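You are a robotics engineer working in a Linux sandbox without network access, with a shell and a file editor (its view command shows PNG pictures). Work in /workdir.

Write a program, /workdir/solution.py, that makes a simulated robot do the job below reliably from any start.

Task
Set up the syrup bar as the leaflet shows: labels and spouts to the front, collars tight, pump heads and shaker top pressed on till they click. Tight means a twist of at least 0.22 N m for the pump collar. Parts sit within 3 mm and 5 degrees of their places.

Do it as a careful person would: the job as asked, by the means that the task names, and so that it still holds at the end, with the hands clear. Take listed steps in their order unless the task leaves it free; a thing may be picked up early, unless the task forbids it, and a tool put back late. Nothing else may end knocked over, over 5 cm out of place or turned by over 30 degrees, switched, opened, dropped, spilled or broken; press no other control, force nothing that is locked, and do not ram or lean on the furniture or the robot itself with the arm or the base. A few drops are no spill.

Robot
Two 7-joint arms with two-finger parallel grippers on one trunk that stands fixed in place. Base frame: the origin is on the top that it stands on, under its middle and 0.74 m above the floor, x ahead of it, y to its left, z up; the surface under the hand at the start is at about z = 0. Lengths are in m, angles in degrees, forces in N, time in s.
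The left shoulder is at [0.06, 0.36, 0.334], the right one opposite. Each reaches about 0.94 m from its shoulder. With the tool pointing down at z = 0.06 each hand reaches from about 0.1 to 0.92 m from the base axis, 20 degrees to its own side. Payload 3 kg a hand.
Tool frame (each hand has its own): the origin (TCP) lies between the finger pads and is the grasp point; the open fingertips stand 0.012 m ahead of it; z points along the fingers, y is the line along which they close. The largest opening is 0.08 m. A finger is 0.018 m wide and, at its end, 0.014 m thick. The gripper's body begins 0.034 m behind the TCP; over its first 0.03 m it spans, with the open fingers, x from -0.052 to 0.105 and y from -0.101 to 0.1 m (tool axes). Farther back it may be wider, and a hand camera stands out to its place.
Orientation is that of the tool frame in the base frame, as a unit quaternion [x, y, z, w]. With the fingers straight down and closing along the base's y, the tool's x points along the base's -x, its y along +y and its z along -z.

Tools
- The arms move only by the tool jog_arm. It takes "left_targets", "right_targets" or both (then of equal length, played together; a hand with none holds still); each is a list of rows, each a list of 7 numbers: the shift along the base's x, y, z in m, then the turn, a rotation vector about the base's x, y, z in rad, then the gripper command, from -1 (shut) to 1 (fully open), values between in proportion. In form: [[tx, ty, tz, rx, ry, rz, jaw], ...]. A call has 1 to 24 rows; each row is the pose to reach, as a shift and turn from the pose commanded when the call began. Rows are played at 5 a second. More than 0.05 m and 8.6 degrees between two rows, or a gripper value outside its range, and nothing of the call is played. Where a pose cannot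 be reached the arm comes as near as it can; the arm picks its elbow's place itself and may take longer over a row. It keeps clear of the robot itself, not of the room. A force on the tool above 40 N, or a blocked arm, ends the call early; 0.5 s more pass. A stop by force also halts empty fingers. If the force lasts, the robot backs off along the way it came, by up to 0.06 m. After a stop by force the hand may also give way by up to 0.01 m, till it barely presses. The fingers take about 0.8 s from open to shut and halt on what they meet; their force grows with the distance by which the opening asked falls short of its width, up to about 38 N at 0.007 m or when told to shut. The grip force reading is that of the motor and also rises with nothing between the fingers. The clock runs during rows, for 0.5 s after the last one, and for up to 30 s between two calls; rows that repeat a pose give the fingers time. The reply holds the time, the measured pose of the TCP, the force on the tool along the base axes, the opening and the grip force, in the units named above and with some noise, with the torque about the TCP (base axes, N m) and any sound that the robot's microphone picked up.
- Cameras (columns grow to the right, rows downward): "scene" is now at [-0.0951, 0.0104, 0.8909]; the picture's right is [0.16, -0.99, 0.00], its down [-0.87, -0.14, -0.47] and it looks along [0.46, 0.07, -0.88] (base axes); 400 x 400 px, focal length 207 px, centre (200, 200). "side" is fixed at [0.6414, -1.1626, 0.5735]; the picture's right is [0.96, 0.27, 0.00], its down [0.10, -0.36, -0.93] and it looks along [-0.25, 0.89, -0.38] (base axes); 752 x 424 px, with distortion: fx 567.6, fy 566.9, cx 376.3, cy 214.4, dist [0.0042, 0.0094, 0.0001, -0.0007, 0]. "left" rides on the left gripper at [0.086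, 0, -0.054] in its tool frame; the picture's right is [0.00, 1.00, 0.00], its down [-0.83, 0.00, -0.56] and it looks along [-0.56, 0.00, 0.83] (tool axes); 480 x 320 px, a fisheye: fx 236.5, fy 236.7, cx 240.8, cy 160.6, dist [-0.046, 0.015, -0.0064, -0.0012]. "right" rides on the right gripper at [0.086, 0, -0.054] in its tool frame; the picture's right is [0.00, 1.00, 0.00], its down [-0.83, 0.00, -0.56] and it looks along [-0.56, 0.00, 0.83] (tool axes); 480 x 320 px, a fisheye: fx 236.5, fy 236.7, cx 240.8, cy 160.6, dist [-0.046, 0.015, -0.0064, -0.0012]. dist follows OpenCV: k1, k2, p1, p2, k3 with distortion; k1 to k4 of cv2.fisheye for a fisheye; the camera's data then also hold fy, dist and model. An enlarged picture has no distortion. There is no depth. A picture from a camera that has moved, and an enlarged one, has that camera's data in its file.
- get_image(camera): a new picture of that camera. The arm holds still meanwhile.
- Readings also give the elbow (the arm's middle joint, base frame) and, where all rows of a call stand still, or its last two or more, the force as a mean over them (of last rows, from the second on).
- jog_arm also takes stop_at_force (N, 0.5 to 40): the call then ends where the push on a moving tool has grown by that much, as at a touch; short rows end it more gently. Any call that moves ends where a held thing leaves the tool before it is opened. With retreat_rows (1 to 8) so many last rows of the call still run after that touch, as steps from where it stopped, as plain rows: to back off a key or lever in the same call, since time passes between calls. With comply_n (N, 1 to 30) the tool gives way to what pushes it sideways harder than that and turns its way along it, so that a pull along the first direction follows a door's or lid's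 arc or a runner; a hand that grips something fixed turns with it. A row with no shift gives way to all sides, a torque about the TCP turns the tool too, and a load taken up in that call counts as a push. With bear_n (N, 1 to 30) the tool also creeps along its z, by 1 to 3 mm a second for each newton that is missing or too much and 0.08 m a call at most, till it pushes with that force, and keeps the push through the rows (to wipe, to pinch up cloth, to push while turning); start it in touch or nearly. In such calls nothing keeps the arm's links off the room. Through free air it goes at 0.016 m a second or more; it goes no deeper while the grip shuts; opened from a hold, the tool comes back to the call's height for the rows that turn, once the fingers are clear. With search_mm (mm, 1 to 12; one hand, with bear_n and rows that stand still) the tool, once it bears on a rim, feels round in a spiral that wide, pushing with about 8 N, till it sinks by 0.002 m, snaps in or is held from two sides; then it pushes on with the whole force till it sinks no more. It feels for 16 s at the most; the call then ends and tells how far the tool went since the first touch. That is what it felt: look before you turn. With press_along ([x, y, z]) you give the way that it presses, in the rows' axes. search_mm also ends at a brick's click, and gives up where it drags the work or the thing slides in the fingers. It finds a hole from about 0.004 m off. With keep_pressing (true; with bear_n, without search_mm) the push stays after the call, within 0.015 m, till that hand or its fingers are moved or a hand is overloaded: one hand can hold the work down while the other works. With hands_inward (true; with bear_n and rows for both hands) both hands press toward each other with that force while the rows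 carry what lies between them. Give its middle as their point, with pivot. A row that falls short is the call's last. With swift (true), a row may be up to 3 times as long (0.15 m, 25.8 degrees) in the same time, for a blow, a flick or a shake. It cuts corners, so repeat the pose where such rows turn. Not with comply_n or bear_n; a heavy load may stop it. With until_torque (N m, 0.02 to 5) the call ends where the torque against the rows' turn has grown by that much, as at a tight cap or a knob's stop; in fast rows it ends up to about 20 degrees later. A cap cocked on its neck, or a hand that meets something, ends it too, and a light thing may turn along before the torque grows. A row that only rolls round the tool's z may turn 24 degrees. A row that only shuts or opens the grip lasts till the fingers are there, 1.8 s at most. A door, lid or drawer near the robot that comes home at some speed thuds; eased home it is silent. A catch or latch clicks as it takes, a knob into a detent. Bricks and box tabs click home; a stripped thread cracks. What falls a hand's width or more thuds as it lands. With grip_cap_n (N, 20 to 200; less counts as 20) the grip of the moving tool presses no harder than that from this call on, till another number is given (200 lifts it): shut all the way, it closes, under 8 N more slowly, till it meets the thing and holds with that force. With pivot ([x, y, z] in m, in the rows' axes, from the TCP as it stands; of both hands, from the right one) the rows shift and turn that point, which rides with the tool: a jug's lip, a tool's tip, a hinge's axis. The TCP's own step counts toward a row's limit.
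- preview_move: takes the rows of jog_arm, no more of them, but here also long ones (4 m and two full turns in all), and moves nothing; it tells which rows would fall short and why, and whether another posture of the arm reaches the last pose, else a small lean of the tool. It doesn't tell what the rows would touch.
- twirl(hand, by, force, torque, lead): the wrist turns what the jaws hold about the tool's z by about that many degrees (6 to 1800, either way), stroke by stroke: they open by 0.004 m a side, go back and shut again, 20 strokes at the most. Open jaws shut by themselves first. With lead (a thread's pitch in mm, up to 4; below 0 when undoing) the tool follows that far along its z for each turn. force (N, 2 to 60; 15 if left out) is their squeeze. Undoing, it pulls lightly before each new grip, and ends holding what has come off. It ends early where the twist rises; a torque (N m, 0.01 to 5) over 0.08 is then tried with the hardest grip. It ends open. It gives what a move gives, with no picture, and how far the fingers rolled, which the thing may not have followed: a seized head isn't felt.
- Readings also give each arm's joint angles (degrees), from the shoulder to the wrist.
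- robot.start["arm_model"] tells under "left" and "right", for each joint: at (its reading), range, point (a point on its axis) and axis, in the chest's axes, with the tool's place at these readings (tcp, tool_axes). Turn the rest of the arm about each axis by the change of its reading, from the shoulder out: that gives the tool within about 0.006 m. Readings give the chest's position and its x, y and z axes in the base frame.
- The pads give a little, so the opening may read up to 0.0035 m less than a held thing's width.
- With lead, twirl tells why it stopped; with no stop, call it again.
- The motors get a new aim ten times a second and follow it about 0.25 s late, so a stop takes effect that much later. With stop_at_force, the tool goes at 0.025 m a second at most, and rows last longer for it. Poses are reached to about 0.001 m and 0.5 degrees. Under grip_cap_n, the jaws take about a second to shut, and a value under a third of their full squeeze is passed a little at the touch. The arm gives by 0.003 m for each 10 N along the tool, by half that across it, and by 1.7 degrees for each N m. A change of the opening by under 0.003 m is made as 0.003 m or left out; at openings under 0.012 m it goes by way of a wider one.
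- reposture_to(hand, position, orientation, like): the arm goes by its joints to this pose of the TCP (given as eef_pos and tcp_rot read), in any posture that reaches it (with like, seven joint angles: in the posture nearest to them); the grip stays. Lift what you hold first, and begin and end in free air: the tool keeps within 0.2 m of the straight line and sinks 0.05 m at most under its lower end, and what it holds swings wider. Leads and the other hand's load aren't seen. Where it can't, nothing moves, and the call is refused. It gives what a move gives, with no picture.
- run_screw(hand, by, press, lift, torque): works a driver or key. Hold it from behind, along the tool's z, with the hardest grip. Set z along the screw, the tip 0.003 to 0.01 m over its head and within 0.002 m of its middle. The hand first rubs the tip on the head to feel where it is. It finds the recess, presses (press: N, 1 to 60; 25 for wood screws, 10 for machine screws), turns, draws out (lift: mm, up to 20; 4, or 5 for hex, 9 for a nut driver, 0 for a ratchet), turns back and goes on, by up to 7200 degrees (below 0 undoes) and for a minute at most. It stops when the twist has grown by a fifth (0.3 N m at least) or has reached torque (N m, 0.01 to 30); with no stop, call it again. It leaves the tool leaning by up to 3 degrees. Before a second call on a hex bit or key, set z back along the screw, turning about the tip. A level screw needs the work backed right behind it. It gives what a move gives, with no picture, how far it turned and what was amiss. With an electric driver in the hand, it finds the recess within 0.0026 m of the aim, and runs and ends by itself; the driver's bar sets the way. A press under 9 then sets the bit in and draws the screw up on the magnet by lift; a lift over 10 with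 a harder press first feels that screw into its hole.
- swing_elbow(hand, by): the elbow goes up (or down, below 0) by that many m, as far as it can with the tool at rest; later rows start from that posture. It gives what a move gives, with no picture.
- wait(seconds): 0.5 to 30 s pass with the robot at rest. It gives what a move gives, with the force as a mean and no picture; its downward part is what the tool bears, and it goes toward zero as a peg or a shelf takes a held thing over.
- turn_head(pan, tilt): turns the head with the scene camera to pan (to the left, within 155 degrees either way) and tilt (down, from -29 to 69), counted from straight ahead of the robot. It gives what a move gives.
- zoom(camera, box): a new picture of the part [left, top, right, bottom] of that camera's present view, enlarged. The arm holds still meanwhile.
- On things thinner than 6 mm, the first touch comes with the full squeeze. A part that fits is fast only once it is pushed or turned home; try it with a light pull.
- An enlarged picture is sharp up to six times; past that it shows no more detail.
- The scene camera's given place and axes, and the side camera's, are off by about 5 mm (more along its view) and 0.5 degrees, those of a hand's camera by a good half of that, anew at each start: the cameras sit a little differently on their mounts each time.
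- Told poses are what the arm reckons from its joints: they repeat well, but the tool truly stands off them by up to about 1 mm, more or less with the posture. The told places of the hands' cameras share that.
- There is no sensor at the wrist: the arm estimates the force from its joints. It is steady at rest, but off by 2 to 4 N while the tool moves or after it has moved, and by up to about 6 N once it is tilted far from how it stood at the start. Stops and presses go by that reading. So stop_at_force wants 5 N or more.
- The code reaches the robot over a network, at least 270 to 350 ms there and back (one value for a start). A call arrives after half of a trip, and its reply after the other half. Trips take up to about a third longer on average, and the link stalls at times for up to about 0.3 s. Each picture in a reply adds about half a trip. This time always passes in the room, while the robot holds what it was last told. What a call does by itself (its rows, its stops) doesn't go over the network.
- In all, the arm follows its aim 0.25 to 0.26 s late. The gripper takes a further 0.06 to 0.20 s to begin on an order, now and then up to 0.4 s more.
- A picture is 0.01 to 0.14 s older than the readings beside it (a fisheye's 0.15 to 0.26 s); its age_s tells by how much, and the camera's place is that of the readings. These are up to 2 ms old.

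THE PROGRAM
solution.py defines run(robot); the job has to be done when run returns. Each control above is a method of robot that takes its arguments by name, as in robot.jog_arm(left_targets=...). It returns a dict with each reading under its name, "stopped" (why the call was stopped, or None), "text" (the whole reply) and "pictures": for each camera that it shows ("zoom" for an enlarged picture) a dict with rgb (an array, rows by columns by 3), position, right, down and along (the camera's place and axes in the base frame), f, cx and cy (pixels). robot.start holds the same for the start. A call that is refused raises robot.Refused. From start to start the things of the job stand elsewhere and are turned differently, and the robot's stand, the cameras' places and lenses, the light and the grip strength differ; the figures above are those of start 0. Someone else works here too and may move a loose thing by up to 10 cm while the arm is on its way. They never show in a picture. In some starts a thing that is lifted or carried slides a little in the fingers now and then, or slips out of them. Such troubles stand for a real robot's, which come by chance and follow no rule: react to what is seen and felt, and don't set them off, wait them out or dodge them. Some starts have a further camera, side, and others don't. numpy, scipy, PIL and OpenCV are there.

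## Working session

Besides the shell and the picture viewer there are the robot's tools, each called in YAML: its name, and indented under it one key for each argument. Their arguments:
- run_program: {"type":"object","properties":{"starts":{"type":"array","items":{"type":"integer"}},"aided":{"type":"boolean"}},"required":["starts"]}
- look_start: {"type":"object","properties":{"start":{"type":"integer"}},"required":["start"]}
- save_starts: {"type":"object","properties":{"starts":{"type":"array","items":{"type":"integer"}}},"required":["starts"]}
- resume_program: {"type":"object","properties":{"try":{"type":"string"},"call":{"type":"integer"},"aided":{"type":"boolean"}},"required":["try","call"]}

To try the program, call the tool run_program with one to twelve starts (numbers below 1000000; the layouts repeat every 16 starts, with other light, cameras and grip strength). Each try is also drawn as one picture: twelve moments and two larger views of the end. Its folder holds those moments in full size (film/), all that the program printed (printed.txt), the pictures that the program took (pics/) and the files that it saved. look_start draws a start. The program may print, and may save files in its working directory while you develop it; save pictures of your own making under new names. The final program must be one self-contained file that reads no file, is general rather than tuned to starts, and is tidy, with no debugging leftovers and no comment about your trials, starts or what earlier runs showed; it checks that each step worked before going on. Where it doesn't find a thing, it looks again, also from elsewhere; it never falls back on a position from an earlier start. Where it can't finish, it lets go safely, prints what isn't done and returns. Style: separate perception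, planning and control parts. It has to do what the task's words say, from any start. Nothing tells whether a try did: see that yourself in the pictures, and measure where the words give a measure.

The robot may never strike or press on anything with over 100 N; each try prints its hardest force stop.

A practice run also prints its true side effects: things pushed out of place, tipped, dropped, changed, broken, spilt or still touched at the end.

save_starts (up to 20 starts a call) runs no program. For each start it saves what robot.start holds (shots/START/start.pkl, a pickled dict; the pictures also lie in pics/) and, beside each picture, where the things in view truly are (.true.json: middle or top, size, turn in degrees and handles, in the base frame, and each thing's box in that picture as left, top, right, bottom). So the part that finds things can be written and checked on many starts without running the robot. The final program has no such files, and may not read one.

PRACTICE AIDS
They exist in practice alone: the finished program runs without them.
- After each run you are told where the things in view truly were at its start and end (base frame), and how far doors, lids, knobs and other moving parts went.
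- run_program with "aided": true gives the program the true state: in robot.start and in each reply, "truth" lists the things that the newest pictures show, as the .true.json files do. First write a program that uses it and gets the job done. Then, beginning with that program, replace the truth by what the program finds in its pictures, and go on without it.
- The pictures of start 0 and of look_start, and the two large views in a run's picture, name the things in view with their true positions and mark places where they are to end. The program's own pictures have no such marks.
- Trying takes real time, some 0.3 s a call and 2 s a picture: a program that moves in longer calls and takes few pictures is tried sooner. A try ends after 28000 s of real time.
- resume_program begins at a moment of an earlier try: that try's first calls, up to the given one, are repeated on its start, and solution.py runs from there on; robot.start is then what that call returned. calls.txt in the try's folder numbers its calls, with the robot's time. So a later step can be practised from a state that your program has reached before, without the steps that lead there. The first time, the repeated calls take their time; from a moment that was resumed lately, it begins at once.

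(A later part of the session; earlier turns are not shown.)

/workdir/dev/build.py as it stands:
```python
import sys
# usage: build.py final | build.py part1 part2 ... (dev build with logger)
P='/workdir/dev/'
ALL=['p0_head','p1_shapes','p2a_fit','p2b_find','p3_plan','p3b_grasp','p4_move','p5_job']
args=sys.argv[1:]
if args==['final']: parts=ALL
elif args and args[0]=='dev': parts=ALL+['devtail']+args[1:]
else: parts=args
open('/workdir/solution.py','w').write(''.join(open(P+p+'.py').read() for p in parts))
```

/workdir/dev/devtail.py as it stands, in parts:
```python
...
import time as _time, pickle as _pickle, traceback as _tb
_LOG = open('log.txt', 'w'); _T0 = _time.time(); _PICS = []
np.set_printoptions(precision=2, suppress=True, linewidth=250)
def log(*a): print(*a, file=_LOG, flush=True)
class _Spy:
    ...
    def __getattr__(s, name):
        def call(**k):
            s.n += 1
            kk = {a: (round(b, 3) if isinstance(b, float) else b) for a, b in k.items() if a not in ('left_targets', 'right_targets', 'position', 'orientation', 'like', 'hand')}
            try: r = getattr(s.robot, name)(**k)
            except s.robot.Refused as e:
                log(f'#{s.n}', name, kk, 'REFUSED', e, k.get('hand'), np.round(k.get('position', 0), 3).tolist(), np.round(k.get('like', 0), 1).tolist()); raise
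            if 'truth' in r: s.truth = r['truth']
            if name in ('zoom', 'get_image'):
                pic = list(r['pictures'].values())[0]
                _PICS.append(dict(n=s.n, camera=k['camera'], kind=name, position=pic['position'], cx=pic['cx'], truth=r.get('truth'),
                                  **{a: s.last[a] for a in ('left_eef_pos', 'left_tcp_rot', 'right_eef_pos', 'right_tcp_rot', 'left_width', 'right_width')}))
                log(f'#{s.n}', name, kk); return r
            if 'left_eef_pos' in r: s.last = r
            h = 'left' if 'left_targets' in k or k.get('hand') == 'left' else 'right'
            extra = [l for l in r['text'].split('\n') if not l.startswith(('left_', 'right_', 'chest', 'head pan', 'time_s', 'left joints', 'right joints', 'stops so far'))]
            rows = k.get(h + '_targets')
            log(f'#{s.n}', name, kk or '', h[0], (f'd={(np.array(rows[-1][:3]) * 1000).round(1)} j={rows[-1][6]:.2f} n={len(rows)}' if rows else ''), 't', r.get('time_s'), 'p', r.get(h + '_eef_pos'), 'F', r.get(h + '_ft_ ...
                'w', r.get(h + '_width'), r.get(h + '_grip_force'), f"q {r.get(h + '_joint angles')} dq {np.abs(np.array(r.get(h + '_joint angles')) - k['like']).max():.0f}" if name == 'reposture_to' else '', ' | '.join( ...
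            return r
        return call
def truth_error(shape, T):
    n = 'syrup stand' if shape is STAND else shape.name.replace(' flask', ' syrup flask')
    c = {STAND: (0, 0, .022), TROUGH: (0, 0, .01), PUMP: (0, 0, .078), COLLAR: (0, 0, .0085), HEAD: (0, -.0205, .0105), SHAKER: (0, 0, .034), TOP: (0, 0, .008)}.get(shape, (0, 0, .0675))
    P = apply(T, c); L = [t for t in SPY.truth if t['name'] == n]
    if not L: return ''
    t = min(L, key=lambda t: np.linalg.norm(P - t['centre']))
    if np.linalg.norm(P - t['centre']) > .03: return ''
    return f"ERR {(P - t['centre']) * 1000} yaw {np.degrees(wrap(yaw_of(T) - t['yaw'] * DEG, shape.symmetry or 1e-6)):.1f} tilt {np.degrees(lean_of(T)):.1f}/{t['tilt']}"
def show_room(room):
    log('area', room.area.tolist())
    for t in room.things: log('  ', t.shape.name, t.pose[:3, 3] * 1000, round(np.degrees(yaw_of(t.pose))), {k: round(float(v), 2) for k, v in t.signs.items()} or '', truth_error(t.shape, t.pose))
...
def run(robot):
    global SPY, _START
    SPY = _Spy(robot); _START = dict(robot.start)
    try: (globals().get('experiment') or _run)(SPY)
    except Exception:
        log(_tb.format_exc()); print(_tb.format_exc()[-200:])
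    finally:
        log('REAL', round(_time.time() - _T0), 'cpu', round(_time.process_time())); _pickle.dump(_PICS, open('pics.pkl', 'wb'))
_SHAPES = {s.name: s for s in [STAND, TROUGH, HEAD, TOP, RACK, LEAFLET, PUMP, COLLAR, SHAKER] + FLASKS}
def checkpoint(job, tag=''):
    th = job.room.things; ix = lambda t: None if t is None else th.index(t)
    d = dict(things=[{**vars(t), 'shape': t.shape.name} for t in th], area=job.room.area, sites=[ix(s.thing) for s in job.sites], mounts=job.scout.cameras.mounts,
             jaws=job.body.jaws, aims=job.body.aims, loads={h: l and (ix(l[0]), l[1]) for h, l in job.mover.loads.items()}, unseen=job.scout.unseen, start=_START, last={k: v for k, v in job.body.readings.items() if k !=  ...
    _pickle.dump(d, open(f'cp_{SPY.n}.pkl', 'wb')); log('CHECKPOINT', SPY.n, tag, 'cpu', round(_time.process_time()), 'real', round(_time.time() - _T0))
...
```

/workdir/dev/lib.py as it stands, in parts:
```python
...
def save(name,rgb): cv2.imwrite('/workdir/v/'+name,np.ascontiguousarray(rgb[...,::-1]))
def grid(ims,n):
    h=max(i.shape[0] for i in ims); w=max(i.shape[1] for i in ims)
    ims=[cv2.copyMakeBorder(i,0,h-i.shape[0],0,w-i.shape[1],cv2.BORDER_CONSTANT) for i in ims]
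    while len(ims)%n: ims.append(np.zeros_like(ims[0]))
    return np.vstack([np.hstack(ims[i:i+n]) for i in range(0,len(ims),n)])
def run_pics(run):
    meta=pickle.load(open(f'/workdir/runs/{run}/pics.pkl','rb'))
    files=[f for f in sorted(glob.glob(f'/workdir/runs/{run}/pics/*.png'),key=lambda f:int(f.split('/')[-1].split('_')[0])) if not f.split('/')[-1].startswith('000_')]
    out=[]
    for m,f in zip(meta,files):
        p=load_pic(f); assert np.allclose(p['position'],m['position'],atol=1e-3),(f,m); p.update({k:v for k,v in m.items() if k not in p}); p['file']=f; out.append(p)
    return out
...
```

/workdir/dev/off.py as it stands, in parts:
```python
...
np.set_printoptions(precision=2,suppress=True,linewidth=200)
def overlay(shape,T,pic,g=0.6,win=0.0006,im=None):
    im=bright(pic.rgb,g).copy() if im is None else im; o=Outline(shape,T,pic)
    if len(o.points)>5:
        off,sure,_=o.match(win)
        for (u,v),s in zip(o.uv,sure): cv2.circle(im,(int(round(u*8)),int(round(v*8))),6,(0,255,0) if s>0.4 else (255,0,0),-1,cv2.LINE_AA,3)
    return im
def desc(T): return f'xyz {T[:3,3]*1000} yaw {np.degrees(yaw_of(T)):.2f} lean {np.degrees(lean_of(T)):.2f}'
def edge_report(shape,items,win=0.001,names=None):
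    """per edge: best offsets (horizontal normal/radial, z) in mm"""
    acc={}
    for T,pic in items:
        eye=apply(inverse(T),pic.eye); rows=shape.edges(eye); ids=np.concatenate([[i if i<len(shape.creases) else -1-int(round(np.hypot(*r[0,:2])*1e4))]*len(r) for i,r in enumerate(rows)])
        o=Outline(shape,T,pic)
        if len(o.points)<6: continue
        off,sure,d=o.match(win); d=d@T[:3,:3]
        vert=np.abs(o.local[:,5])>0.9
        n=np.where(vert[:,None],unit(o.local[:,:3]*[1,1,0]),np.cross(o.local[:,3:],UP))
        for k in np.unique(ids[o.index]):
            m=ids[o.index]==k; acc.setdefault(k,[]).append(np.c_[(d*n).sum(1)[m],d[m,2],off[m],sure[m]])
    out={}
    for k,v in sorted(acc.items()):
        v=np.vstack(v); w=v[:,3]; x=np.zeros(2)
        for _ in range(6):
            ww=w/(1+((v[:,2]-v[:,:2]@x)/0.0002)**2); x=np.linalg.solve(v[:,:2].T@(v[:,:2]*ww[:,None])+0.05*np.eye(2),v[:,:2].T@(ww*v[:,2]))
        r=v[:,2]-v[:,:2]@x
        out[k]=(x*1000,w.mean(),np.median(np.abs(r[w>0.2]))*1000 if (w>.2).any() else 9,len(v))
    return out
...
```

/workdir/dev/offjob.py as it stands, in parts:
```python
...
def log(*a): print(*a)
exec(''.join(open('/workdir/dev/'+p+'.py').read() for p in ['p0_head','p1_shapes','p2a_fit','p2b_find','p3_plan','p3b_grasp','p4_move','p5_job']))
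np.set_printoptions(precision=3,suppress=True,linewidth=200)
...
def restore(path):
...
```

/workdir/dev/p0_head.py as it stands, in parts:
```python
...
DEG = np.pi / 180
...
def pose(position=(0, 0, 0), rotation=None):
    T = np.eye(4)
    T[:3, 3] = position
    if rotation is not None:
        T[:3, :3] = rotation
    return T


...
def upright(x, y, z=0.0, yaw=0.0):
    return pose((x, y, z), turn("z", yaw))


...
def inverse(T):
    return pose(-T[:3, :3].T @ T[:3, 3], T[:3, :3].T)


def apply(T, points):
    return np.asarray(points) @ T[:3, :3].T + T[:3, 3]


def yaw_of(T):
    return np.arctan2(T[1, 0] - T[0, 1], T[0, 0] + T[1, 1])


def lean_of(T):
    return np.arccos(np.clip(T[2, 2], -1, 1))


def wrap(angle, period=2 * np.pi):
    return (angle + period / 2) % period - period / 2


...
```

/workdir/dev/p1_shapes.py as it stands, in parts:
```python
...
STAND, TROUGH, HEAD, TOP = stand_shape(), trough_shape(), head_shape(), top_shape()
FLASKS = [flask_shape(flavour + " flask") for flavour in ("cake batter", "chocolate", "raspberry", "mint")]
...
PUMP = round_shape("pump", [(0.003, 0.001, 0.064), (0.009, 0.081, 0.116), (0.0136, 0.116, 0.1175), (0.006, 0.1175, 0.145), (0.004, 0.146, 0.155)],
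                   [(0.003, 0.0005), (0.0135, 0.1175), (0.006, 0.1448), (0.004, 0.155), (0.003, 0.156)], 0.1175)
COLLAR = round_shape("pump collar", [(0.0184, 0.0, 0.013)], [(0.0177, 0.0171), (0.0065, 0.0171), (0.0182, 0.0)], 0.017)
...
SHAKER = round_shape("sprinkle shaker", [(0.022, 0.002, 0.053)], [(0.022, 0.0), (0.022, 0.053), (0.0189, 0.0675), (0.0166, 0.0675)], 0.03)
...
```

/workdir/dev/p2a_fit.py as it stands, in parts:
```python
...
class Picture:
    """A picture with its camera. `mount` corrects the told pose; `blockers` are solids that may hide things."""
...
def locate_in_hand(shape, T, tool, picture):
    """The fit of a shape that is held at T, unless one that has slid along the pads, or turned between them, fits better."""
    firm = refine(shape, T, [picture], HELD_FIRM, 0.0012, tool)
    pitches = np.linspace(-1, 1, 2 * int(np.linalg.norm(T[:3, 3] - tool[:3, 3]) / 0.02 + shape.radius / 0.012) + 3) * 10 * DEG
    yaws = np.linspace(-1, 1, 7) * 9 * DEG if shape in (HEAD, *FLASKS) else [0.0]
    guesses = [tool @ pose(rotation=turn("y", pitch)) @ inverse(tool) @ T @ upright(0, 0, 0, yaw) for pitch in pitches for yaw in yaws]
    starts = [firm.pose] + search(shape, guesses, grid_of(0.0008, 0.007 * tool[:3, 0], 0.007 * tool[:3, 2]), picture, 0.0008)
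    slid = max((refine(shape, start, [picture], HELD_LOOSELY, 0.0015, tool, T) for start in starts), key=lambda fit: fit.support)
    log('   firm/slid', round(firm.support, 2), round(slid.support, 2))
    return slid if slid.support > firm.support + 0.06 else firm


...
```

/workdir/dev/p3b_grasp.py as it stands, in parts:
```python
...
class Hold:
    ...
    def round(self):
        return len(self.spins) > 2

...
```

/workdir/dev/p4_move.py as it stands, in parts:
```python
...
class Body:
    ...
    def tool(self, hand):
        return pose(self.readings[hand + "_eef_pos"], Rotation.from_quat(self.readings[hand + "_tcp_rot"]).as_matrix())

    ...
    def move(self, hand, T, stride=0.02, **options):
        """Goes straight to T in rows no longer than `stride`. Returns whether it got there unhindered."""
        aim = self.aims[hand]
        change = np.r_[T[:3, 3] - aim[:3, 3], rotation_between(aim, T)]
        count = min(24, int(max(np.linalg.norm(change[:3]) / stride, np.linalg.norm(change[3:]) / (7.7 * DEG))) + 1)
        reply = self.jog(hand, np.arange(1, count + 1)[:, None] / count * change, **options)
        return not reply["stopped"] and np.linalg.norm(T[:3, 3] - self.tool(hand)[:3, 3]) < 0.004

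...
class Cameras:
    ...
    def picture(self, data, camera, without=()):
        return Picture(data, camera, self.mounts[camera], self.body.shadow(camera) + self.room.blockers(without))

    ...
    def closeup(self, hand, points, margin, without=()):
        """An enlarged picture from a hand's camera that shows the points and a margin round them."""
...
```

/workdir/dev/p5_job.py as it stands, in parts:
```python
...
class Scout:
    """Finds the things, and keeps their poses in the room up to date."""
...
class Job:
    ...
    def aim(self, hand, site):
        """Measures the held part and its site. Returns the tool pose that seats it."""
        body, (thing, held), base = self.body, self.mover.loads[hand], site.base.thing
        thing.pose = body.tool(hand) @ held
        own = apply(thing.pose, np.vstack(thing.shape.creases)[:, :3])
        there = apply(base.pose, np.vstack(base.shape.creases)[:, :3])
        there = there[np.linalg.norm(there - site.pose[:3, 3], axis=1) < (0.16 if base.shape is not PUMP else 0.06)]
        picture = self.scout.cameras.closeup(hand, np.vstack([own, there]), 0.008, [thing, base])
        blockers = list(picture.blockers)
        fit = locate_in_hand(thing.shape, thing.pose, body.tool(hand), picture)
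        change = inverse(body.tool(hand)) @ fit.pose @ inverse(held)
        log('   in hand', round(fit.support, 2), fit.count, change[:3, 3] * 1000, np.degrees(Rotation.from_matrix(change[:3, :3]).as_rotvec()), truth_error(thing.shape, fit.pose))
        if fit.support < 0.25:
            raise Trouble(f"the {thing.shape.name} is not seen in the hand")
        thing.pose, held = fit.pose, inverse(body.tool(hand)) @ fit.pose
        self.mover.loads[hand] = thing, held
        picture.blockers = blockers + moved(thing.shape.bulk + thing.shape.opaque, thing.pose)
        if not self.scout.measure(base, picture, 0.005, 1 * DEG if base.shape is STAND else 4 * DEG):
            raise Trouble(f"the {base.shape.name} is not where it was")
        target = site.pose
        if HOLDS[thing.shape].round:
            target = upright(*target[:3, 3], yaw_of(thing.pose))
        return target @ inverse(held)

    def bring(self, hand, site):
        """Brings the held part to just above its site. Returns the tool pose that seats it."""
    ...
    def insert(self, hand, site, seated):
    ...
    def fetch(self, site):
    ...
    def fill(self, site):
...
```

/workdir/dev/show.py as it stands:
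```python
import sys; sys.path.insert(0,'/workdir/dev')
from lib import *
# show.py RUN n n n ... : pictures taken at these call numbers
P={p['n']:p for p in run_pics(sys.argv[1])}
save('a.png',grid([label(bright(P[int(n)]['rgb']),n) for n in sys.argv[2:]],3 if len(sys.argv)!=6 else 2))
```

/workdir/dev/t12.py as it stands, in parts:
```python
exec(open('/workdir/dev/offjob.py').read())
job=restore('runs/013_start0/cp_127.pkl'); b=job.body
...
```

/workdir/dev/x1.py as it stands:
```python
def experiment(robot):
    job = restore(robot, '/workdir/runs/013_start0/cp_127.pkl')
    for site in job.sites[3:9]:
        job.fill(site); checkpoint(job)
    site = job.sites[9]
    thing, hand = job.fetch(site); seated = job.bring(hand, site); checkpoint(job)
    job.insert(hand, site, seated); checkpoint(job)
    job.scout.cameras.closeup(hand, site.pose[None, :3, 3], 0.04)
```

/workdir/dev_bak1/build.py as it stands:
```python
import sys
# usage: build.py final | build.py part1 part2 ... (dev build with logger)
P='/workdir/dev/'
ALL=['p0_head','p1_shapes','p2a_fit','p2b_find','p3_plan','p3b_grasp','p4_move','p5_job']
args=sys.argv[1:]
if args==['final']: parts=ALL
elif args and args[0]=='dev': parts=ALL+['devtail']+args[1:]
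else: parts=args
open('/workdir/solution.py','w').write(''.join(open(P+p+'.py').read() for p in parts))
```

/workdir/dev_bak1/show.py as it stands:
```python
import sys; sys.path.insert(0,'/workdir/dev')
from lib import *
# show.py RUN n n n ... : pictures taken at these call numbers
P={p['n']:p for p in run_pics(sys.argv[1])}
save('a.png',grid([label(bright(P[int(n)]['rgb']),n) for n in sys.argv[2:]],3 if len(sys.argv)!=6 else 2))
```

```bash
cd /workdir; cat > dev/t13.py <<'EOF'
exec(open('/workdir/dev/offjob.py').read())
sys.path.insert(0,'/workdir/dev'); from lib import *
src=open('/workdir/dev/off.py').read(); exec(src[src.index('def overlay'):src.index('def edge_report')])
job=restore('runs/013_start0/cp_127.pkl')
P={p['n']:p for p in run_pics('014_start0')}
ims=[]
for n in (170,175,178):
    p=P[n]; pic=Picture(p,'right',job.scout.cameras.mounts['right'])
    t=[t for t in p['truth'] if 'mint' in t['name']][0]; print(t, p['right_eef_pos'],p['right_tcp_rot'])
    T=upright(*(np.array(t['centre'])-[0,0,.0675]),t['yaw']*DEG)
    ims.append(overlay(FLASKS[3],T,pic))
save('a.png',grid(ims,3))
EOF
python3 dev/t13.py
```

```text
{'name': 'mint syrup flask', 'centre': [0.101, 0.201, 0.068], 'size': [0.05, 0.05, 0.135], 'yaw': -18.0, 'tilt': 0, 'foot_top_z': [0.0, 0.135]} [0.0998, 0.2019, 0.1298] [0.905, -0.406, -0.118, -0.053]
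{'name': 'mint syrup flask', 'centre': [0.456, -0.043, 0.141], 'size': [0.05, 0.05, 0.135], 'yaw': -90.0, 'tilt': 0, 'foot_top_z': [0.074, 0.209]} [0.4566, -0.0413, 0.2036] [-0.495, 0.859, 0.064, 0.111]
{'name': 'mint syrup flask', 'centre': [0.452, -0.045, 0.119], 'size': [0.05, 0.05, 0.135], 'yaw': -89.0, 'tilt': 2, 'foot_top_z': [0.05, 0.188]} [0.4544, -0.0429, 0.1815] [-0.5, 0.858, 0.058, 0.099]
```

View /workdir/v/a.png

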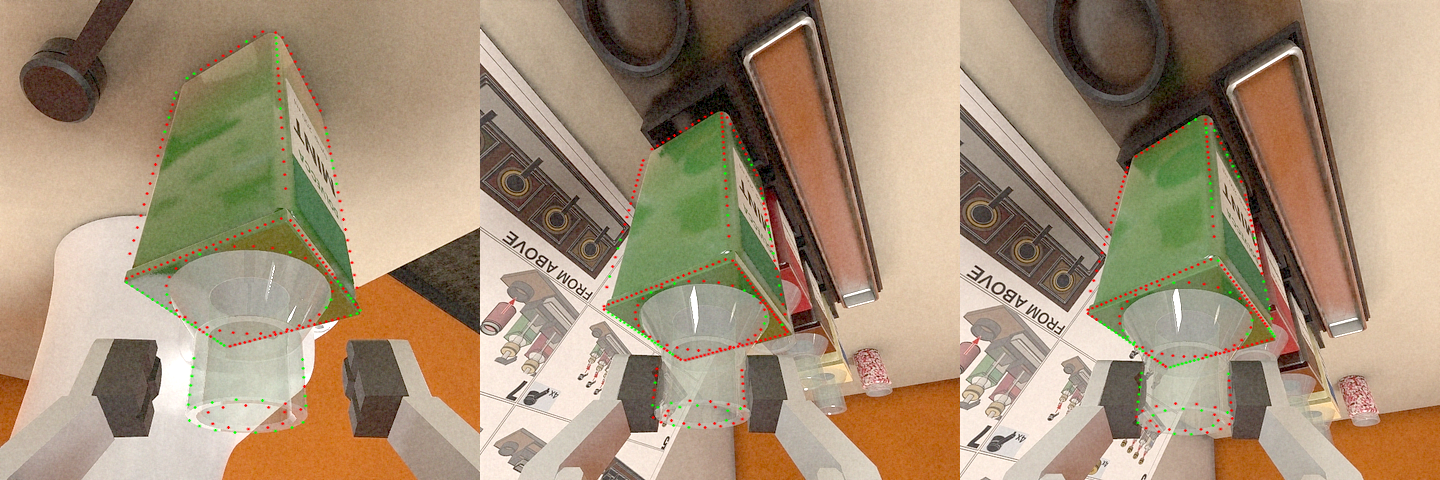

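```bash
cd /workdir; python3 - <<'EOF'
import re
for f in ('p2a_fit','p5_job'):
    s=open(f'dev/{f}.py').read()
    s=re.sub(r"\n *log\(.*(?=\n)","",s)
    s=s.replace("firm.support + 0.06","firm.support + 0.15")
    s=s.replace("""        change = inverse(body.tool(hand)) @ fit.pose @ inverse(held)\n""","")
    open(f'dev/{f}.py','w').write(s)
s=open('dev/p4_move.py').read()
s=s.replace("self.tool(hand)[:3, 3]) < 0.004","self.tool(hand)[:3, 3]) < 0.008")
open('dev/p4_move.py','w').write(s)
s=open('dev/devtail.py').read()
s=s.replace("""np.round(k.get('like', 0), 1).tolist()); raise""","""np.round(k.get('like', 0), 1).tolist()); s.n -= 1; raise""")
s=s.replace("""_pickle.dump(_PICS, open('pics.pkl', 'wb'))""","""_pickle.dump(_PICS, open('pics.pkl', 'wb')); _pickle.dump(_FITS, open('fits.pkl', 'wb'))""")
s=s.replace("_PICS = []","_PICS = []; _FITS = []")
a=s.index('def truth_error'); b=s.index('def show_room')
s=s[:a]+'''def truth_of(shape, T, within=.03):
    n = 'syrup stand' if shape is STAND else shape.name.replace(' flask', ' syrup flask')
    c = {STAND: (0, 0, .022), TROUGH: (0, 0, .01), PUMP: (0, 0, .078), COLLAR: (0, 0, .0085), HEAD: (0, -.0205, .0105), SHAKER: (0, 0, .034), TOP: (0, 0, .008)}.get(shape, (0, 0, .0675))
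    P = apply(T, c); L = [t for t in SPY.truth if t['name'] == n]
    t = min(L, key=lambda t: np.linalg.norm(P - t['centre'])) if L else None
    return (t, P) if t and np.linalg.norm(P - t['centre']) < within else (None, P)
def truth_error(shape, T):
    t, P = truth_of(shape, T)
    return f"ERR {((P - t['centre']) * 1000).round(1)} yaw {np.degrees(wrap(yaw_of(T) - t['yaw'] * DEG, shape.symmetry or 1e-6)):.1f} tilt {np.degrees(lean_of(T)):.1f}/{t['tilt']}" if t else ''
def _record(kind, shape, T, picture, fit, **more):
    _FITS.append(dict(kind=kind, n=SPY.n, shape=shape.name, T=T, camera=picture.camera, eye=picture.pose, blockers=[(b.frame, b.half, b.radius) for b in picture.blockers],
                      fit=fit.pose, support=fit.support, truth=truth_of(shape, T)[0], **more))
_in_hand, _locate, _calibrate, _measure, _fill = locate_in_hand, locate, calibrate, Scout.measure, Job.fill
def locate_in_hand(shape, T, tool, picture, *a):
    fit = _in_hand(shape, T, tool, picture, *a); change = inverse(tool) @ fit.pose @ inverse(T) @ tool
    _record('hand', shape, T, picture, fit, tool=tool)
    log(f'   #{SPY.n} in hand', round(fit.support, 2), fit.count, (change[:3, 3] * 1000).round(1), np.degrees(Rotation.from_matrix(change[:3, :3]).as_rotvec()).round(1), truth_error(shape, fit.pose), '| before', truth_error(shape, T))
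    return fit
def locate(shape, T, picture, *a):
    global _LAST
    _LAST = _locate(shape, T, picture, *a); return _LAST
def calibrate(shape, pictures, *a, **k):
    fit, mount = _calibrate(shape, pictures, *a, **k)
    log('   calibrated', pictures[0].camera, round(fit.support, 2), truth_error(shape, fit.pose)); return fit, mount
def _logged_measure(self, thing, picture, *a, **k):
    T = thing.pose; r = _measure(self, thing, picture, *a, **k); fit = _LAST
    _record('rest', thing.shape, T, picture, fit, args=a)
    log(f'   #{SPY.n} measure', thing.shape.name, round(fit.support, 2), fit.count, 'moved', ((fit.pose[:3, 3] - T[:3, 3]) * 1000).round(1), round(np.degrees(wrap(yaw_of(fit.pose) - yaw_of(T))), 1), truth_error(thing.shape, fit.pose))
    return r
def _logged_fill(self, site, *a):
    log('==', site.name); return _fill(self, site, *a)
Scout.measure, Job.fill = _logged_measure, _logged_fill
'''+s[b:]
open('dev/devtail.py','w').write(s)
EOF
grep -n "log(" dev/p*.py
cat > dev/x1.py <<'EOF'

def experiment(robot):
    job = restore(robot, '/workdir/runs/014_start0/cp_160.pkl'); robot.n = 160
    for site in job.sites[4:9]:
        job.fill(site); checkpoint(job)
    site = job.sites[9]
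    thing, hand = job.fetch(site); seated = job.bring(hand, site); checkpoint(job)
    job.insert(hand, site, seated); checkpoint(job)
    job.scout.cameras.closeup(hand, site.pose[None, :3, 3], 0.04)
EOF
python3 dev/build.py dev x1; grep -c REFUSED runs/014_start0/log.txt; head -3 runs/014_start0/calls.txt; sed -n 157,162p runs/014_start0/calls.txt; head -12 runs/014_start0/log.txt | cut -c1-150
```

```text
dev/p2a_fit.py:79:        self.logarithm = np.log(self.rgb + np.float32(0.15 * np.percentile(self.rgb[::4, ::4], 75) + 2))
0
1 1.3 s turn_head
2 4.6 s reposture_to
3 8.1 s reposture_to
157 328.3 s jog_arm
158 329.5 s jog_arm
159 331.1 s jog_arm
160 331.4 s zoom
161 335.4 s reposture_to
162 338.2 s reposture_to
== raspberry flask
#128 reposture_to  r  t 272.4 p [0.4552, 0.1105, 0.3448] F [-1.5, 1.5, -0.8] T [-0.02, -0.06, -0.03] w 0.05 0.0 q [27.5, 11.2, 24.1, 103.6, -4.8, 65.0
#129 reposture_to  r  t 275.8 p [0.4232, -0.3604, 0.8422] F [-0.3, -0.3, -1.9] T [0.16, 0.1, -0.05] w 0.05 0.0 q [2.0, -10.3, -1.3, 50.4, -0.7, 119.7,
#130 reposture_to  l  t 280.0 p [0.6302, 0.2805, 0.3882] F [-0.3, 0.0, -0.7] T [0.0, -0.14, -0.02] w 0.05 0.1 q [87.2, 40.9, -96.7, 106.1, 37.1, 78.4,
#131 reposture_to  l  t 282.4 p [0.3672, 0.5505, 0.2134] F [-1.2, -1.9, -1.2] T [0.2, -0.13, -0.05] w 0.05 0.0 q [72.0, 80.1, -105.4, 153.8, 71.8, 88.
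#132 zoom {'camera': 'left', 'box': [186, 95, 293, 237]}
   measure raspberry flask 0.56 247 moved [-1.15 -2.92 -0.03] 1.44 ERR [-0.58 -0.46 -0.55] yaw -0.4 tilt 0.0/0
#133 reposture_to  l  t 287.5 p [0.4008, 0.5111, 0.2345] F [-1.0, 0.5, -0.8] T [-0.04, -0.1, -0.14] w 0.05 0.2 q [83.7, 64.8, -109.5, 152.1, 61.1, 76.
#134 reposture_to  l  t 289.7 p [0.3119, 0.5407, 0.1982] F [0.1, -0.3, -0.3] T [0.09, -0.06, -0.08] w 0.05 0.0 q [79.0, 78.1, -107.0, 163.7, 70.4, 83.
#135 jog_arm  l d=[0. 0. 0.] j=0.25 n=1 t 290.7 p [0.3118, 0.5407, 0.1981] F [0.0, -0.2, -0.2] T [0.1, -0.05, -0.06] w 0.05 0.0  
#136 zoom {'camera': 'left', 'box': [173, 54, 302, 205]}
   measure raspberry flask 0.73 234 moved [0.77 0.43 0.11] -0.21 ERR [ 0.16 -0.03 -0.41] yaw -0.6 tilt 0.0/0
```

resume_program:
  try: "014_start0"
  call: 160
  aided: true

```text
start 0: the program ran to its end; ended at 603 s after 134 calls; force stops 0; side effects: sb collar0 is still touched; picture: runs/015_start0/film.png
truly, at the start (base frame, m): syrup stand middle [0.432, 0.036, 0.022], turned -90.0 degrees; drip trough middle [0.323, 0.049, 0.01], turned -90.0 degrees; cake batter syrup flask middle [0.605, 0.294, 0.068], turned 87.0 degrees; pump middle [0.488, -0.254, 0.084], turned -92.0 degrees; chocolate syrup flask middle [0.335, 0.304, 0.068], turned 155.0 degrees; pump middle [0.486, -0.306, 0.084], turned -92.0 degrees; raspberry syrup flask middle [0.313, 0.541, 0.068], turned 54.0 degrees; pump middle [0.485, -0.358, 0.084], turned -92.0 degrees; mint syrup flask middle [0.101, 0.201, 0.068], turned -18.0 degrees; pump middle [0.483, -0.41, 0.084], turned -92.0 degrees; sprinkle shaker middle [0.418, 0.443, 0.034], turned -180.0 degrees; pump collar middle [0.208, -0.178, 0.009],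 turned -122.0 degrees; pump head middle [0.353, -0.217, 0.011], turned -10.0 degrees; pump collar middle [0.258, -0.303, 0.009], turned -68.0 degrees; pump head middle [0.384, -0.378, 0.011], turned 140.0 degrees; pump collar middle [0.179, -0.299, 0.009], turned -75.0 degrees
truly, at the end (base frame, m): syrup stand middle [0.432, 0.036, 0.022], turned -90.0 degrees; drip trough middle [0.398, 0.073, 0.026], turned -90.0 degrees; cake batter syrup flask middle [0.458, 0.188, 0.084], turned -91.0 degrees; pump middle [0.458, 0.187, 0.113], turned -61.0 degrees; chocolate syrup flask middle [0.457, 0.112, 0.084], turned -89.0 degrees; pump middle [0.457, 0.112, 0.113], turned -30.0 degrees; raspberry syrup flask middle [0.457, 0.035, 0.084], turned -91.0 degrees; pump middle [0.456, 0.036, 0.113], turned -30.0 degrees; mint syrup flask middle [0.457, -0.041, 0.084], turned -90.0 degrees; pump middle [0.458, -0.04, 0.113], turned -60.0 degrees; sprinkle shaker middle [0.418, 0.443, 0.034], turned -180.0 degrees; pump collar middle [0.458, 0.188, 0.154], turned -63.0 degrees; pump head middle [0.353, -0.217, 0.011], turned -10.0 degrees; pump collar middle [0.258, -0.303, 0.009], turned -68.0 degrees; pump head middle [0.384, -0.378, 0.011], turned 140.0 degrees; pump collar middle [0.179, -0.299, 0.009], turned -75.0 degrees
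```

```bash
cd /workdir; W=210 dev/lg 015_start0 | sed -n '8,48p'; echo ...;  W=330 dev/lg 015_start0 | tail -24
```

```text
 #167 measure mint flask 0.63 247 moved [0.3 -0.4 -0. ] -0.9 ERR [-1. 1.1 -0.5] yaw -0.2 tilt 0.0/0
#168 jog r d=[-3.4 3.2 -19.3] j=0.25 n=1 t 349.7 p [0.1084 0.1926 0.1783] F [-0.4 0.0 0.6] w 0.05 0.1 
#169 jog {F10} r d=[-8.6 9.7 -48.3] j=0.25 n=3 t 352.5 p [0.0999 0.2016 0.1294] F [0.5 -0.2 -1.4] w 0.05 0.1 
 #170 measure mint flask 0.46 243 moved [-1.5 1. 0.1] -0.4 ERR [-2.6 2.1 -0.4] yaw -0.7 tilt 0.0/0
#171 jog r d=[-0.9 0.9 0.3] j=0.25 n=1 t 354.1 p [0.099 0.2027 0.1299] F [-0.2 0.5 -1.3] w 0.05 0.1 
#172 jog r d=[-0.3 0.2 0. ] j=0.25 n=1 t 355.2 p [0.099 0.2029 0.1301] F [-0.2 0.7 -0.8] w 0.05 0.0 
#173 jog r d=[0. 0. 0.] j=-1.00 n=1 t 356.6 p [0.0991 0.2029 0.13] F [0.9 1.1 0.0] w 0.028 38.0 
#174 jog r d=[0. 0. 60.] j=-1.00 n=5 t 358.4 p [0.0988 0.2024 0.1905] F [-0.8 1.1 -6.1] w 0.028 38.2 
#175 rep r t 360.6 p [0.4577 -0.0419 0.4043] F [-0.7 -0.2 -7.0] w 0.028 38.0 dq 1 
#176 rep r t 362.4 p [0.4575 -0.0412 0.2044] F [1.3 -1.4 -4.8] w 0.028 38.1 dq 0 
 #177 in hand 0.66 236 [2.7 1. -0.7] [-0. 0.1 -0.6] ERR [-0.7 1.2 0.7] yaw -0.5 tilt 0.3/0 | before ERR [1.5 3.3 0.8] yaw -1.0 tilt 0.1/0
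 #177 measure stand 0.62 415 moved [-1.3 1. -0. ] -0.1 ERR [-1.2 0.2 -0. ] yaw -0.3 tilt 0.0/0
#178 jog r d=[0.9 2.9 0.1] j=-1.00 n=1 t 365.2 p [0.458 -0.0382 0.2046] F [-0.2 -0.8 -4.8] w 0.028 38.5 
#179 jog {F8} r d=[0. 0. -25.] j=-1.00 n=2 t 367.0 p [0.4584 -0.0391 0.1792] F [1.5 0.7 -3.2] w 0.028 38.1 
 #180 in hand 0.62 237 [-0.4 -0.1 -0.3] [0. 0.1 0. ] ERR [-0.6 1.5 -0.1] yaw -0.1 tilt 0.3/0 | before ERR [-0.8 1.4 -0.5] yaw -0.0 tilt 0.2/0
 #180 measure stand 0.63 448 moved [0.3 -0. -0.1] 0.0 ERR [-0.9 0.1 -0.1] yaw -0.3 tilt 0.0/0
#181 jog r d=[-0. -0.2 -0.4] j=-1.00 n=1 t 369.8 p [0.4584 -0.0392 0.1793] F [1.5 0.6 -3.1] w 0.028 38.4 
#182 jog {F8} r d=[0. 0. -2.] j=-1.00 n=1 t 370.9 p [0.4583 -0.039 0.1769] F [0.2 0.6 -2.9] w 0.028 37.7 
#183 jog {F7} r d=[0. 0. -34.1] j=-1.00 n=18 t 375.3 p [0.4588 -0.0382 0.1461] F [-0.4 2.1 1.2] w 0.028 37.8 
#184 jog r d=[0. 0. 0.] j=0.25 n=1 t 377.1 p [0.4588 -0.0382 0.1461] F [-1.0 0.8 -1.9] w 0.0496 0.1 
#185 jog r d=[-9.5 -16.1 67.5] j=0.25 n=4 t 378.7 p [0.4488 -0.055 0.2093] F [0.2 0.8 -1.4] w 0.0496 0.0 
 #186 measure mint flask 0.52 221 moved [0.2 0.4 -0. ] 0.0 ERR [-0.6 1.4 -0.5] yaw -0.3 tilt 0.0/0
CHECKPOINT 186 cpu 8 real 48
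== pump of the cake batter flask
#187 rep r t 390.6 p [0.4864 -0.2547 0.2078] F [-2.4 1.9 -2.1] w 0.0496 0.1 dq 0 
#188 jog r d=[0. 0. 0.] j=-0.25 n=1 t 391.9 p [0.4865 -0.2548 0.2077] F [-2.5 1.8 -2.1] w 0.0296 0.1 
 #189 measure pump 0.77 271 moved [0.8 1.4 0. ] -0.0 ERR [-0.8 1.1 0.1] yaw -0.0 tilt 0.0/0
#190 jog r d=[0.8 1.4 -20. ] j=-0.25 n=2 t 393.8 p [0.487 -0.2531 0.1875] F [-2.5 0.3 -0.5] w 0.0296 0.0 
#191 jog {F10} r d=[0. -0. -50.] j=-0.25 n=3 t 396.6 p [0.4869 -0.253 0.1375] F [-1.1 -1.5 1.2] w 0.0296 0.1 
 #192 measure pump 0.8 312 moved [0.3 -0.3 0. ] 0.0 ERR [-0.5 0.9 0.1] yaw -0.0 tilt 0.0/0
#193 jog r d=[0. 0. 0.] j=-1.00 n=1 t 398.8 p [0.487 -0.253 0.1377] F [-1.2 -1.7 1.3] w 0.0112 37.8 
#194 jog r d=[0. 0. 140.] j=-1.00 n=10 t 401.6 p [0.487 -0.253 0.2772] F [-2.1 0.9 -3.3] w 0.0112 37.9 
#195 rep r t 405.2 p [0.4561 0.1892 0.3713] F [0.2 -0.8 -1.6] w 0.0112 37.9 dq 3 
#196 rep r t 406.4 p [0.4555 0.1886 0.3117] F [-0.1 1.7 -1.3] w 0.0112 37.6 dq 1 
 #197 in hand 0.78 298 [-0.3 0.2 -0.3] [-0.4 0.1 0. ] ERR [-1.1 0.3 0.5] yaw -0.0 tilt 0.1/0 | before ERR [-0.7 -0.2 0.2] yaw 0.0 tilt 0.3/0
 #197 measure cake batter flask 0.58 210 moved [-0.2 -0.1 -0. ] 0.1 ERR [-0.6 1.2 -0.5] yaw 0.6 tilt 0.0/0
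#198 jog r d=[-0.2 -0.5 -0.3] j=-1.00 n=1 t 408.3 p [0.4559 0.1888 0.3113] F [-0.8 1.2 -1.6] w 0.0112 38.4 
#199 jog {F8} r d=[0. 0. -97.] j=-1.00 n=5 t 413.1 p [0.4562 0.1883 0.2144] F [-0.4 -0.8 -1.9] w 0.0112 38.2 
 #200 in hand 0.53 301 [-0.2 1.2 0.2] [0.3 0. -0.1] ERR [0.1 1.5 0. ] yaw 0.0 tilt 0.4/0 | before ERR [0.8 0.9 0.2] yaw -0.0 tilt 0.1/0
 #200 measure cake batter flask 0.55 207 moved [0.2 -0.1 0.1] -0.3 ERR [-0.3 1.1 -0.4] yaw 0.3 tilt 0.0/0
#201 jog r d=[1.1 -0.8 0.2] j=-1.00 n=1 t 415.2 p [0.4572 0.1881 0.2145] F [-0.8 0.0 -1.7] w 0.0112 38.2 
...
#274 rep r t 568.2 p [0.4561 -0.0413 0.2974] F [1.3 1.0 -1.0] w 0.0304 0.0 dq 0 
#275 rep r t 571.6 p [0.4236 -0.3601 0.8429] F [-1.3 0.1 0.1] w 0.0304 0.1 dq 2 
#276 rep l t 574.7 p [0.2066 -0.1774 0.2916] F [-0.7 -0.3 0.3] w 0.05 0.1 dq 5 
#277 rep l t 576.2 p [0.2066 -0.1768 0.0926] F [-0.4 -0.2 1.0] w 0.05 0.0 dq 1 
#278 jog l d=[0. 0. 0.] j=0.35 n=1 t 577.5 p [0.2066 -0.1768 0.0921] F [-0.4 -0.3 0.2] w 0.054 0.0 
 #279 measure pump collar 0.89 105 moved [1.9 -1. 0. ] 0.0 ERR [0.5 -0.3 -0.5] yaw -0.0 tilt 0.0/0
#280 jog l d=[1.9 -1. -20. ] j=0.35 n=2 t 579.3 p [0.2083 -0.1785 0.0725] F [-0.7 0.3 0.5] w 0.054 0.0 
#281 jog {F10} l d=[0. -0. -50.] j=0.35 n=3 t 582.1 p [0.2088 -0.1784 0.0219] F [-0.6 0.3 1.2] w 0.054 0.0 
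 #282 measure pump collar 0.88 105 moved [0.3 -0.4 0.2] -0.0 ERR [0.8 -0.6 -0.3] yaw 0.0 tilt 0.0/0
#283 jog l d=[0. 0. 0.] j=-1.00 n=1 t 584.4 p [0.2085 -0.1785 0.022] F [-0.9 0.9 0.9] w 0.036 37.4 
#284 jog l d=[0. 0. 40.] j=-1.00 n=3 t 585.8 p [0.2083 -0.1781 0.0617] F [-0.7 0.4 -0.8] w 0.036 37.5 
#285 rep l t 587.6 p [0.208 -0.1783 0.1217] F [-1.2 0.9 0.2] w 0.036 37.6 dq 0 
#286 rep l t 589.8 p [0.4558 0.1897 0.378] F [0.5 -0.4 -0.2] w 0.036 38.4 dq 0 
#287 rep l t 591.3 p [0.4564 0.1885 0.2478] F [-0.4 -0.5 0.3] w 0.036 37.3 dq 0 
 #288 in hand 0.81 105 [0.2 0.1 -0.2] [0.1 0. -0. ] ERR [0.4 -0.4 0.6] yaw -0.0 tilt 0.2/0 | before ERR [0.6 -0.6 0.4] yaw 0.0 tilt 0.2/0
 #288 measure pump 0.65 190 moved [1.3 -1.6 0. ] 0.0 ERR [0.8 -0.6 0. ] yaw -0.0 tilt 0.0/0
#289 jog l d=[1.4 -1.8 -0.2] j=-1.00 n=1 t 593.3 p [0.4572 0.1875 0.2468] F [-0.4 0.4 0.0] w 0.036 38.1 
#290 jog {F8} l d=[0. 0. -56.] j=-1.00 n=3 t 596.3 p [0.4576 0.1877 0.1912] F [0.0 0.2 0.3] w 0.036 37.8 
#291 jog l d=[0.1 -0.2 0. ] j=-1.00 n=1 t 597.3 p [0.4577 0.1876 0.1915] F [0.1 0.0 -0.6] w 0.036 38.0 
CHECKPOINT 291 cpu 52 real 174
#292 jog {F7} l d=[0. 0. -35.3] j=-1.00 n=18 t 601.1 p [0.4585 0.1877 0.1668] F [-1.8 1.6 1.6] w 0.036 37.3 stopped in row 14 (left hand): the force on the tool changed by as much as was asked; the commanded pose now lies on the rows line as far along as the tool got
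#293 jog {bear_n: 10 press_along: [0 0 -1]} l d=[0. 0. 0.] j=-1.00 n=3 t 602.5 p [0.4584 0.1873 0.1668] F [-1.9 3.6 9.9] w 0.036 37.7 
CHECKPOINT 293 cpu 52 real 178
REAL 179 cpu 52
```

```bash
cd /workdir; W=170 dev/lg 015_start0 | grep -E "F7|bear|==|measure pump.*" | cut -c1-170 | sed -n 3,40p; python3 dev/show.py 015_start0 288 294 273
```

```text
== pump of the cake batter flask
 #189 measure pump 0.77 271 moved [0.8 1.4 0. ] -0.0 ERR [-0.8 1.1 0.1] yaw -0.0 tilt 0.0/0
 #192 measure pump 0.8 312 moved [0.3 -0.3 0. ] 0.0 ERR [-0.5 0.9 0.1] yaw -0.0 tilt 0.0/0
#203 jog {F7} r d=[0. 0. -33.6] j=-1.00 n=17 t 421.2 p [0.4568 0.1886 0.1669] F [-1.9 -0.9 0.5] w 0.0112 37.8 stopped in row 17 (right hand): the force on the tool change
 #206 measure pump 0.67 194 moved [-0.1 -0.2 0. ] 0.0 ERR [-0.5 1. 0.1] yaw 0.0 tilt 0.0/0
== pump of the chocolate flask
 #210 measure pump 0.8 290 moved [0.8 1.2 0.1] 0.1 ERR [-0.5 1. 0.1] yaw -0.0 tilt 0.0/0
 #213 measure pump 0.81 312 moved [0.6 -0.4 0. ] 0.0 ERR [0.2 0.7 0. ] yaw 0.0 tilt 0.0/0
#227 jog {F7} r d=[0. 0. -34.3] j=-1.00 n=18 t 470.0 p [0.4574 0.1115 0.1668] F [-3.0 -1.1 4.4] w 0.0112 38.3 
 #230 measure pump 0.7 194 moved [-0.1 -0.6 0.1] 0.0 ERR [-0.6 -0.1 0.1] yaw 0.0 tilt 0.0/0
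== pump of the raspberry flask
 #234 measure pump 0.78 288 moved [1. 1.1 0. ] -0.0 ERR [-1. 1. 0.1] yaw 0.0 tilt 0.0/0
 #237 measure pump 0.84 313 moved [0.7 -0.1 0.1] -0.0 ERR [-0.2 0.9 0.1] yaw -0.0 tilt 0.0/0
#250 jog {F7} r d=[0. 0. -34.2] j=-1.00 n=18 t 521.6 p [0.4567 0.0358 0.166] F [-1.0 -0.4 -1.2] w 0.0112 37.9 stopped in row 18 (right hand): the force on the tool change
 #253 measure pump 0.66 192 moved [-0.1 -0. 0.1] 0.1 ERR [-0.3 0. 0.1] yaw 0.0 tilt 0.0/0
== pump of the mint flask
 #257 measure pump 0.81 288 moved [1. 1.3 0. ] -0.2 ERR [-0.7 0.1 0. ] yaw 0.0 tilt 0.0/0
 #260 measure pump 0.8 312 moved [0.1 -0.3 -0.1] 0.0 ERR [-0.6 -0.2 -0. ] yaw -0.0 tilt 0.0/0
#270 jog {F7} r d=[0. 0. -34.3] j=-1.00 n=18 t 562.4 p [0.4566 -0.0408 0.1668] F [-2.4 -0.5 1.4] w 0.0112 38.1 stopped in row 18 (right hand): the force on the tool chang
 #273 measure pump 0.65 194 moved [0.4 0.2 0.1] 0.0 ERR [-1.2 0.3 0.1] yaw 0.0 tilt 0.0/0
 #279 measure pump collar 0.89 105 moved [1.9 -1. 0. ] 0.0 ERR [0.5 -0.3 -0.5] yaw -0.0 tilt 0.0/0
 #282 measure pump collar 0.88 105 moved [0.3 -0.4 0.2] -0.0 ERR [0.8 -0.6 -0.3] yaw 0.0 tilt 0.0/0
 #288 measure pump 0.65 190 moved [1.3 -1.6 0. ] 0.0 ERR [0.8 -0.6 0. ] yaw -0.0 tilt 0.0/0
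#292 jog {F7} l d=[0. 0. -35.3] j=-1.00 n=18 t 601.1 p [0.4585 0.1877 0.1668] F [-1.8 1.6 1.6] w 0.036 37.3 stopped in row 14 (left hand): the force on the tool changed b
#293 jog {bear_n: 10 press_along: [0 0 -1]} l d=[0. 0. 0.] j=-1.00 n=3 t 602.5 p [0.4584 0.1873 0.1668] F [-1.9 3.6 9.9] w 0.036 37.7 Traceback (most recent call last):
  File "/workdir/dev/show.py", line 4, in <module>
    P={p['n']:p for p in run_pics(sys.argv[1])}
                         ~~~~~~~~^^^^^^^^^^^^^
  File "/workdir/dev/lib.py", line 35, in run_pics
    p=load_pic(f); assert np.allclose(p['position'],m['position'],atol=1e-3),(f,m); p.update({k:v for k,v in m.items() if k not in p}); p['file']=f; out.append(p)
                          ~~~~~~~~~~~^^^^^^^^^^^^^^^^^^^^^^^^^^^^^^^^^^^^^^^
AssertionError: ('/workdir/runs/015_start0/pics/193_zoom.png', {'n': 164, 'camera': 'right', 'kind': 'zoom', 'position': array([0.1605, 0.0768, 0.2665]), 'cx': 247.7, 'truth': [{'name': 'syrup stand', 'centre': [0.432, 0.036, 0.022], 'size': [0.39, 0.125, 0.044], 'yaw': -90.0, 'tilt': 0, 'foot_top_z': [0.0, 0.044]}, {'name': 'drip trough', 'centre': [0.398, 0.073, 0.026], 'size': [0.29, 0.04, 0.02], 'yaw': -90.0, 'tilt': 0, 'foot_top_z': [0.016, 0.036]}, {'name': 'cake batter syrup flask', 'centre': [0.457, 0.188, 0.084], 'size': [0.05, 0.05, 0.135], 'yaw': -91.0, 'tilt': 0, 'foot_top_z': [0.016, 0.151]}, {'name': 'pump', 'centre': [0.488, -0.254, 0.084], 'size': [0.027, 0.027, 0.156], 'yaw': -92.0, 'tilt': 0, 'foot_top_z': [0.006, 0.162]}, {'name': 'chocolate syrup flask', 'centre': [0.457, 0.112, 0.084], 'size': [0.05, 0.05, 0.135], 'yaw': -89.0, 'tilt': 0, 'foot_top_z': [0.016, 0.151]}, {'name': 'pump', 'centre': [0.486, -0.306, 0.084], 'size': [0.027, 0.027, 0.156], 'yaw': -92.0, 'tilt': 0, 'foot_top_z':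 [0.006, 0.162]}, {'name': 'raspberry syrup flask', 'centre': [0.457, 0.035, 0.084], 'size': [0.05, 0.05, 0.135], 'yaw': -91.0, 'tilt': 0, 'foot_top_z': [0.016, 0.151]}, {'name': 'pump', 'centre': [0.485, -0.358, 0.084], 'size': [0.027, 0.027, 0.156], 'yaw': -92.0, 'tilt': 0, 'foot_top_z': [0.006, 0.162]}, {'name': 'mint syrup flask', 'centre': [0.101, 0.201, 0.068], 'size': [0.05, 0.05, 0.135], 'yaw': -18.0, 'tilt': 0, 'foot_top_z': [0.0, 0.135]}, {'name': 'pump', 'centre': [0.483, -0.41, 0.084], 'size': [0.027, 0.027, 0.156], 'yaw': -92.0, 'tilt': 0, 'foot_top_z': [0.006, 0.162]}, {'name': 'sprinkle shaker', 'centre': [0.418, 0.443, 0.034], 'size': [0.044, 0.044, 0.068], 'yaw': -180.0, 'tilt': 0, 'foot_top_z': [0.0, 0.068]}, {'name': 'pump collar', 'centre': [0.208, -0.178, 0.009], 'size': [0.037, 0.037, 0.017], 'yaw': -122.0, 'tilt': 0, 'foot_top_z': [0.0, 0.017]}, {'name': 'pump head', 'centre': [0.353, -0.217, 0.011], 'size': [0.028, 0.069, 0.021], 'yaw': -10.0, 'tilt': 0, 'foot_top_z': [0.0, 0.021]}, {'name': 'pump collar', 'centre': [0.258, -0.303, 0.009], 'size': [0.037, 0.037, 0.017], 'yaw': -68.0, 'tilt': 0, 'foot_top_z': [0.0, 0.017]}, {'name': 'pump head', 'centre': [0.384, -0.378, 0.011], 'size': [0.028, 0.069, 0.021], 'yaw': 140.0, 'tilt': 0, 'foot_top_z': [0.0, 0.021]}, {'name': 'pump collar', 'centre': [0.179, -0.299, 0.009], 'size': [0.037, 0.037, 0.017], 'yaw': -75.0, 'tilt': 0, 'foot_top_z': [0.0, 0.017]}], 'left_eef_pos': [0.3894, 0.2061, 0.8423], 'left_tcp_rot': [0.215, 0.961, -0.039, 0.17], 'right_eef_pos': [0.1239, 0.1546, 0.2132], 'right_tcp_rot': [0.846, -0.533, 0.003, -0.002], 'left_width': 0.05, 'right_width': 0.05})
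```

View /workdir/v/a.png

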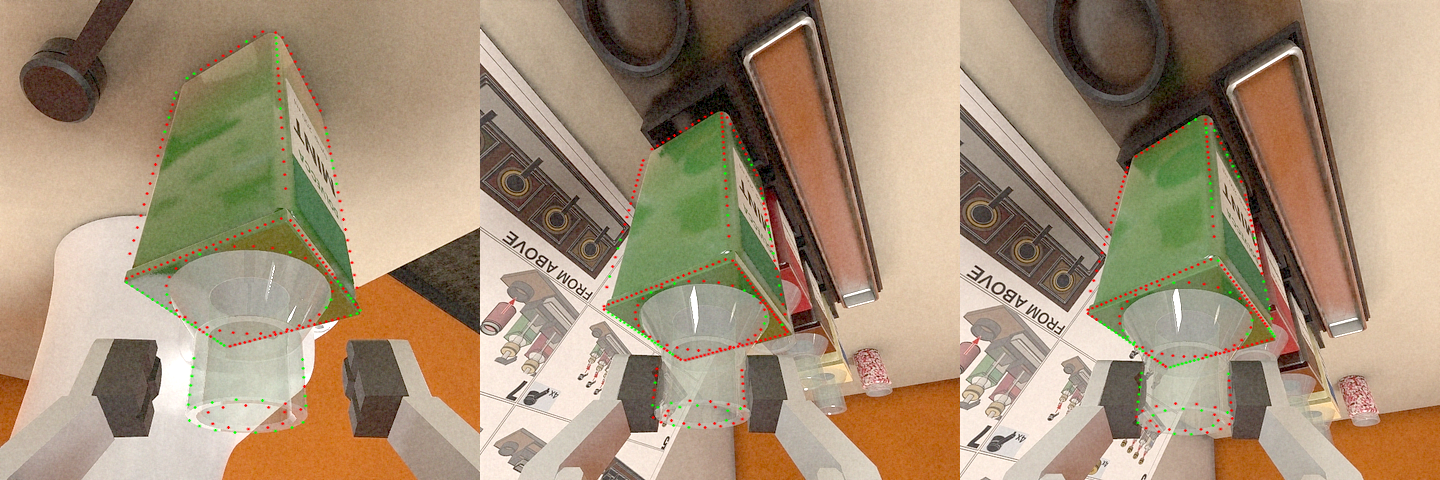

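```bash
cd /workdir; python3 - <<'EOF'
s=open('dev/lib.py').read()
s=s.replace("    out=[]\n    for m,f in zip(meta,files):","    out=[]; files=[f for f in files if 'zoom' in f][-len(meta):]\n    for m,f in zip(meta,files):").replace(",(f,m); p.update",",f; p.update")
open('dev/lib.py','w').write(s)
EOF
python3 dev/show.py 015_start0 288 294 273
```

```text
(no output)
```

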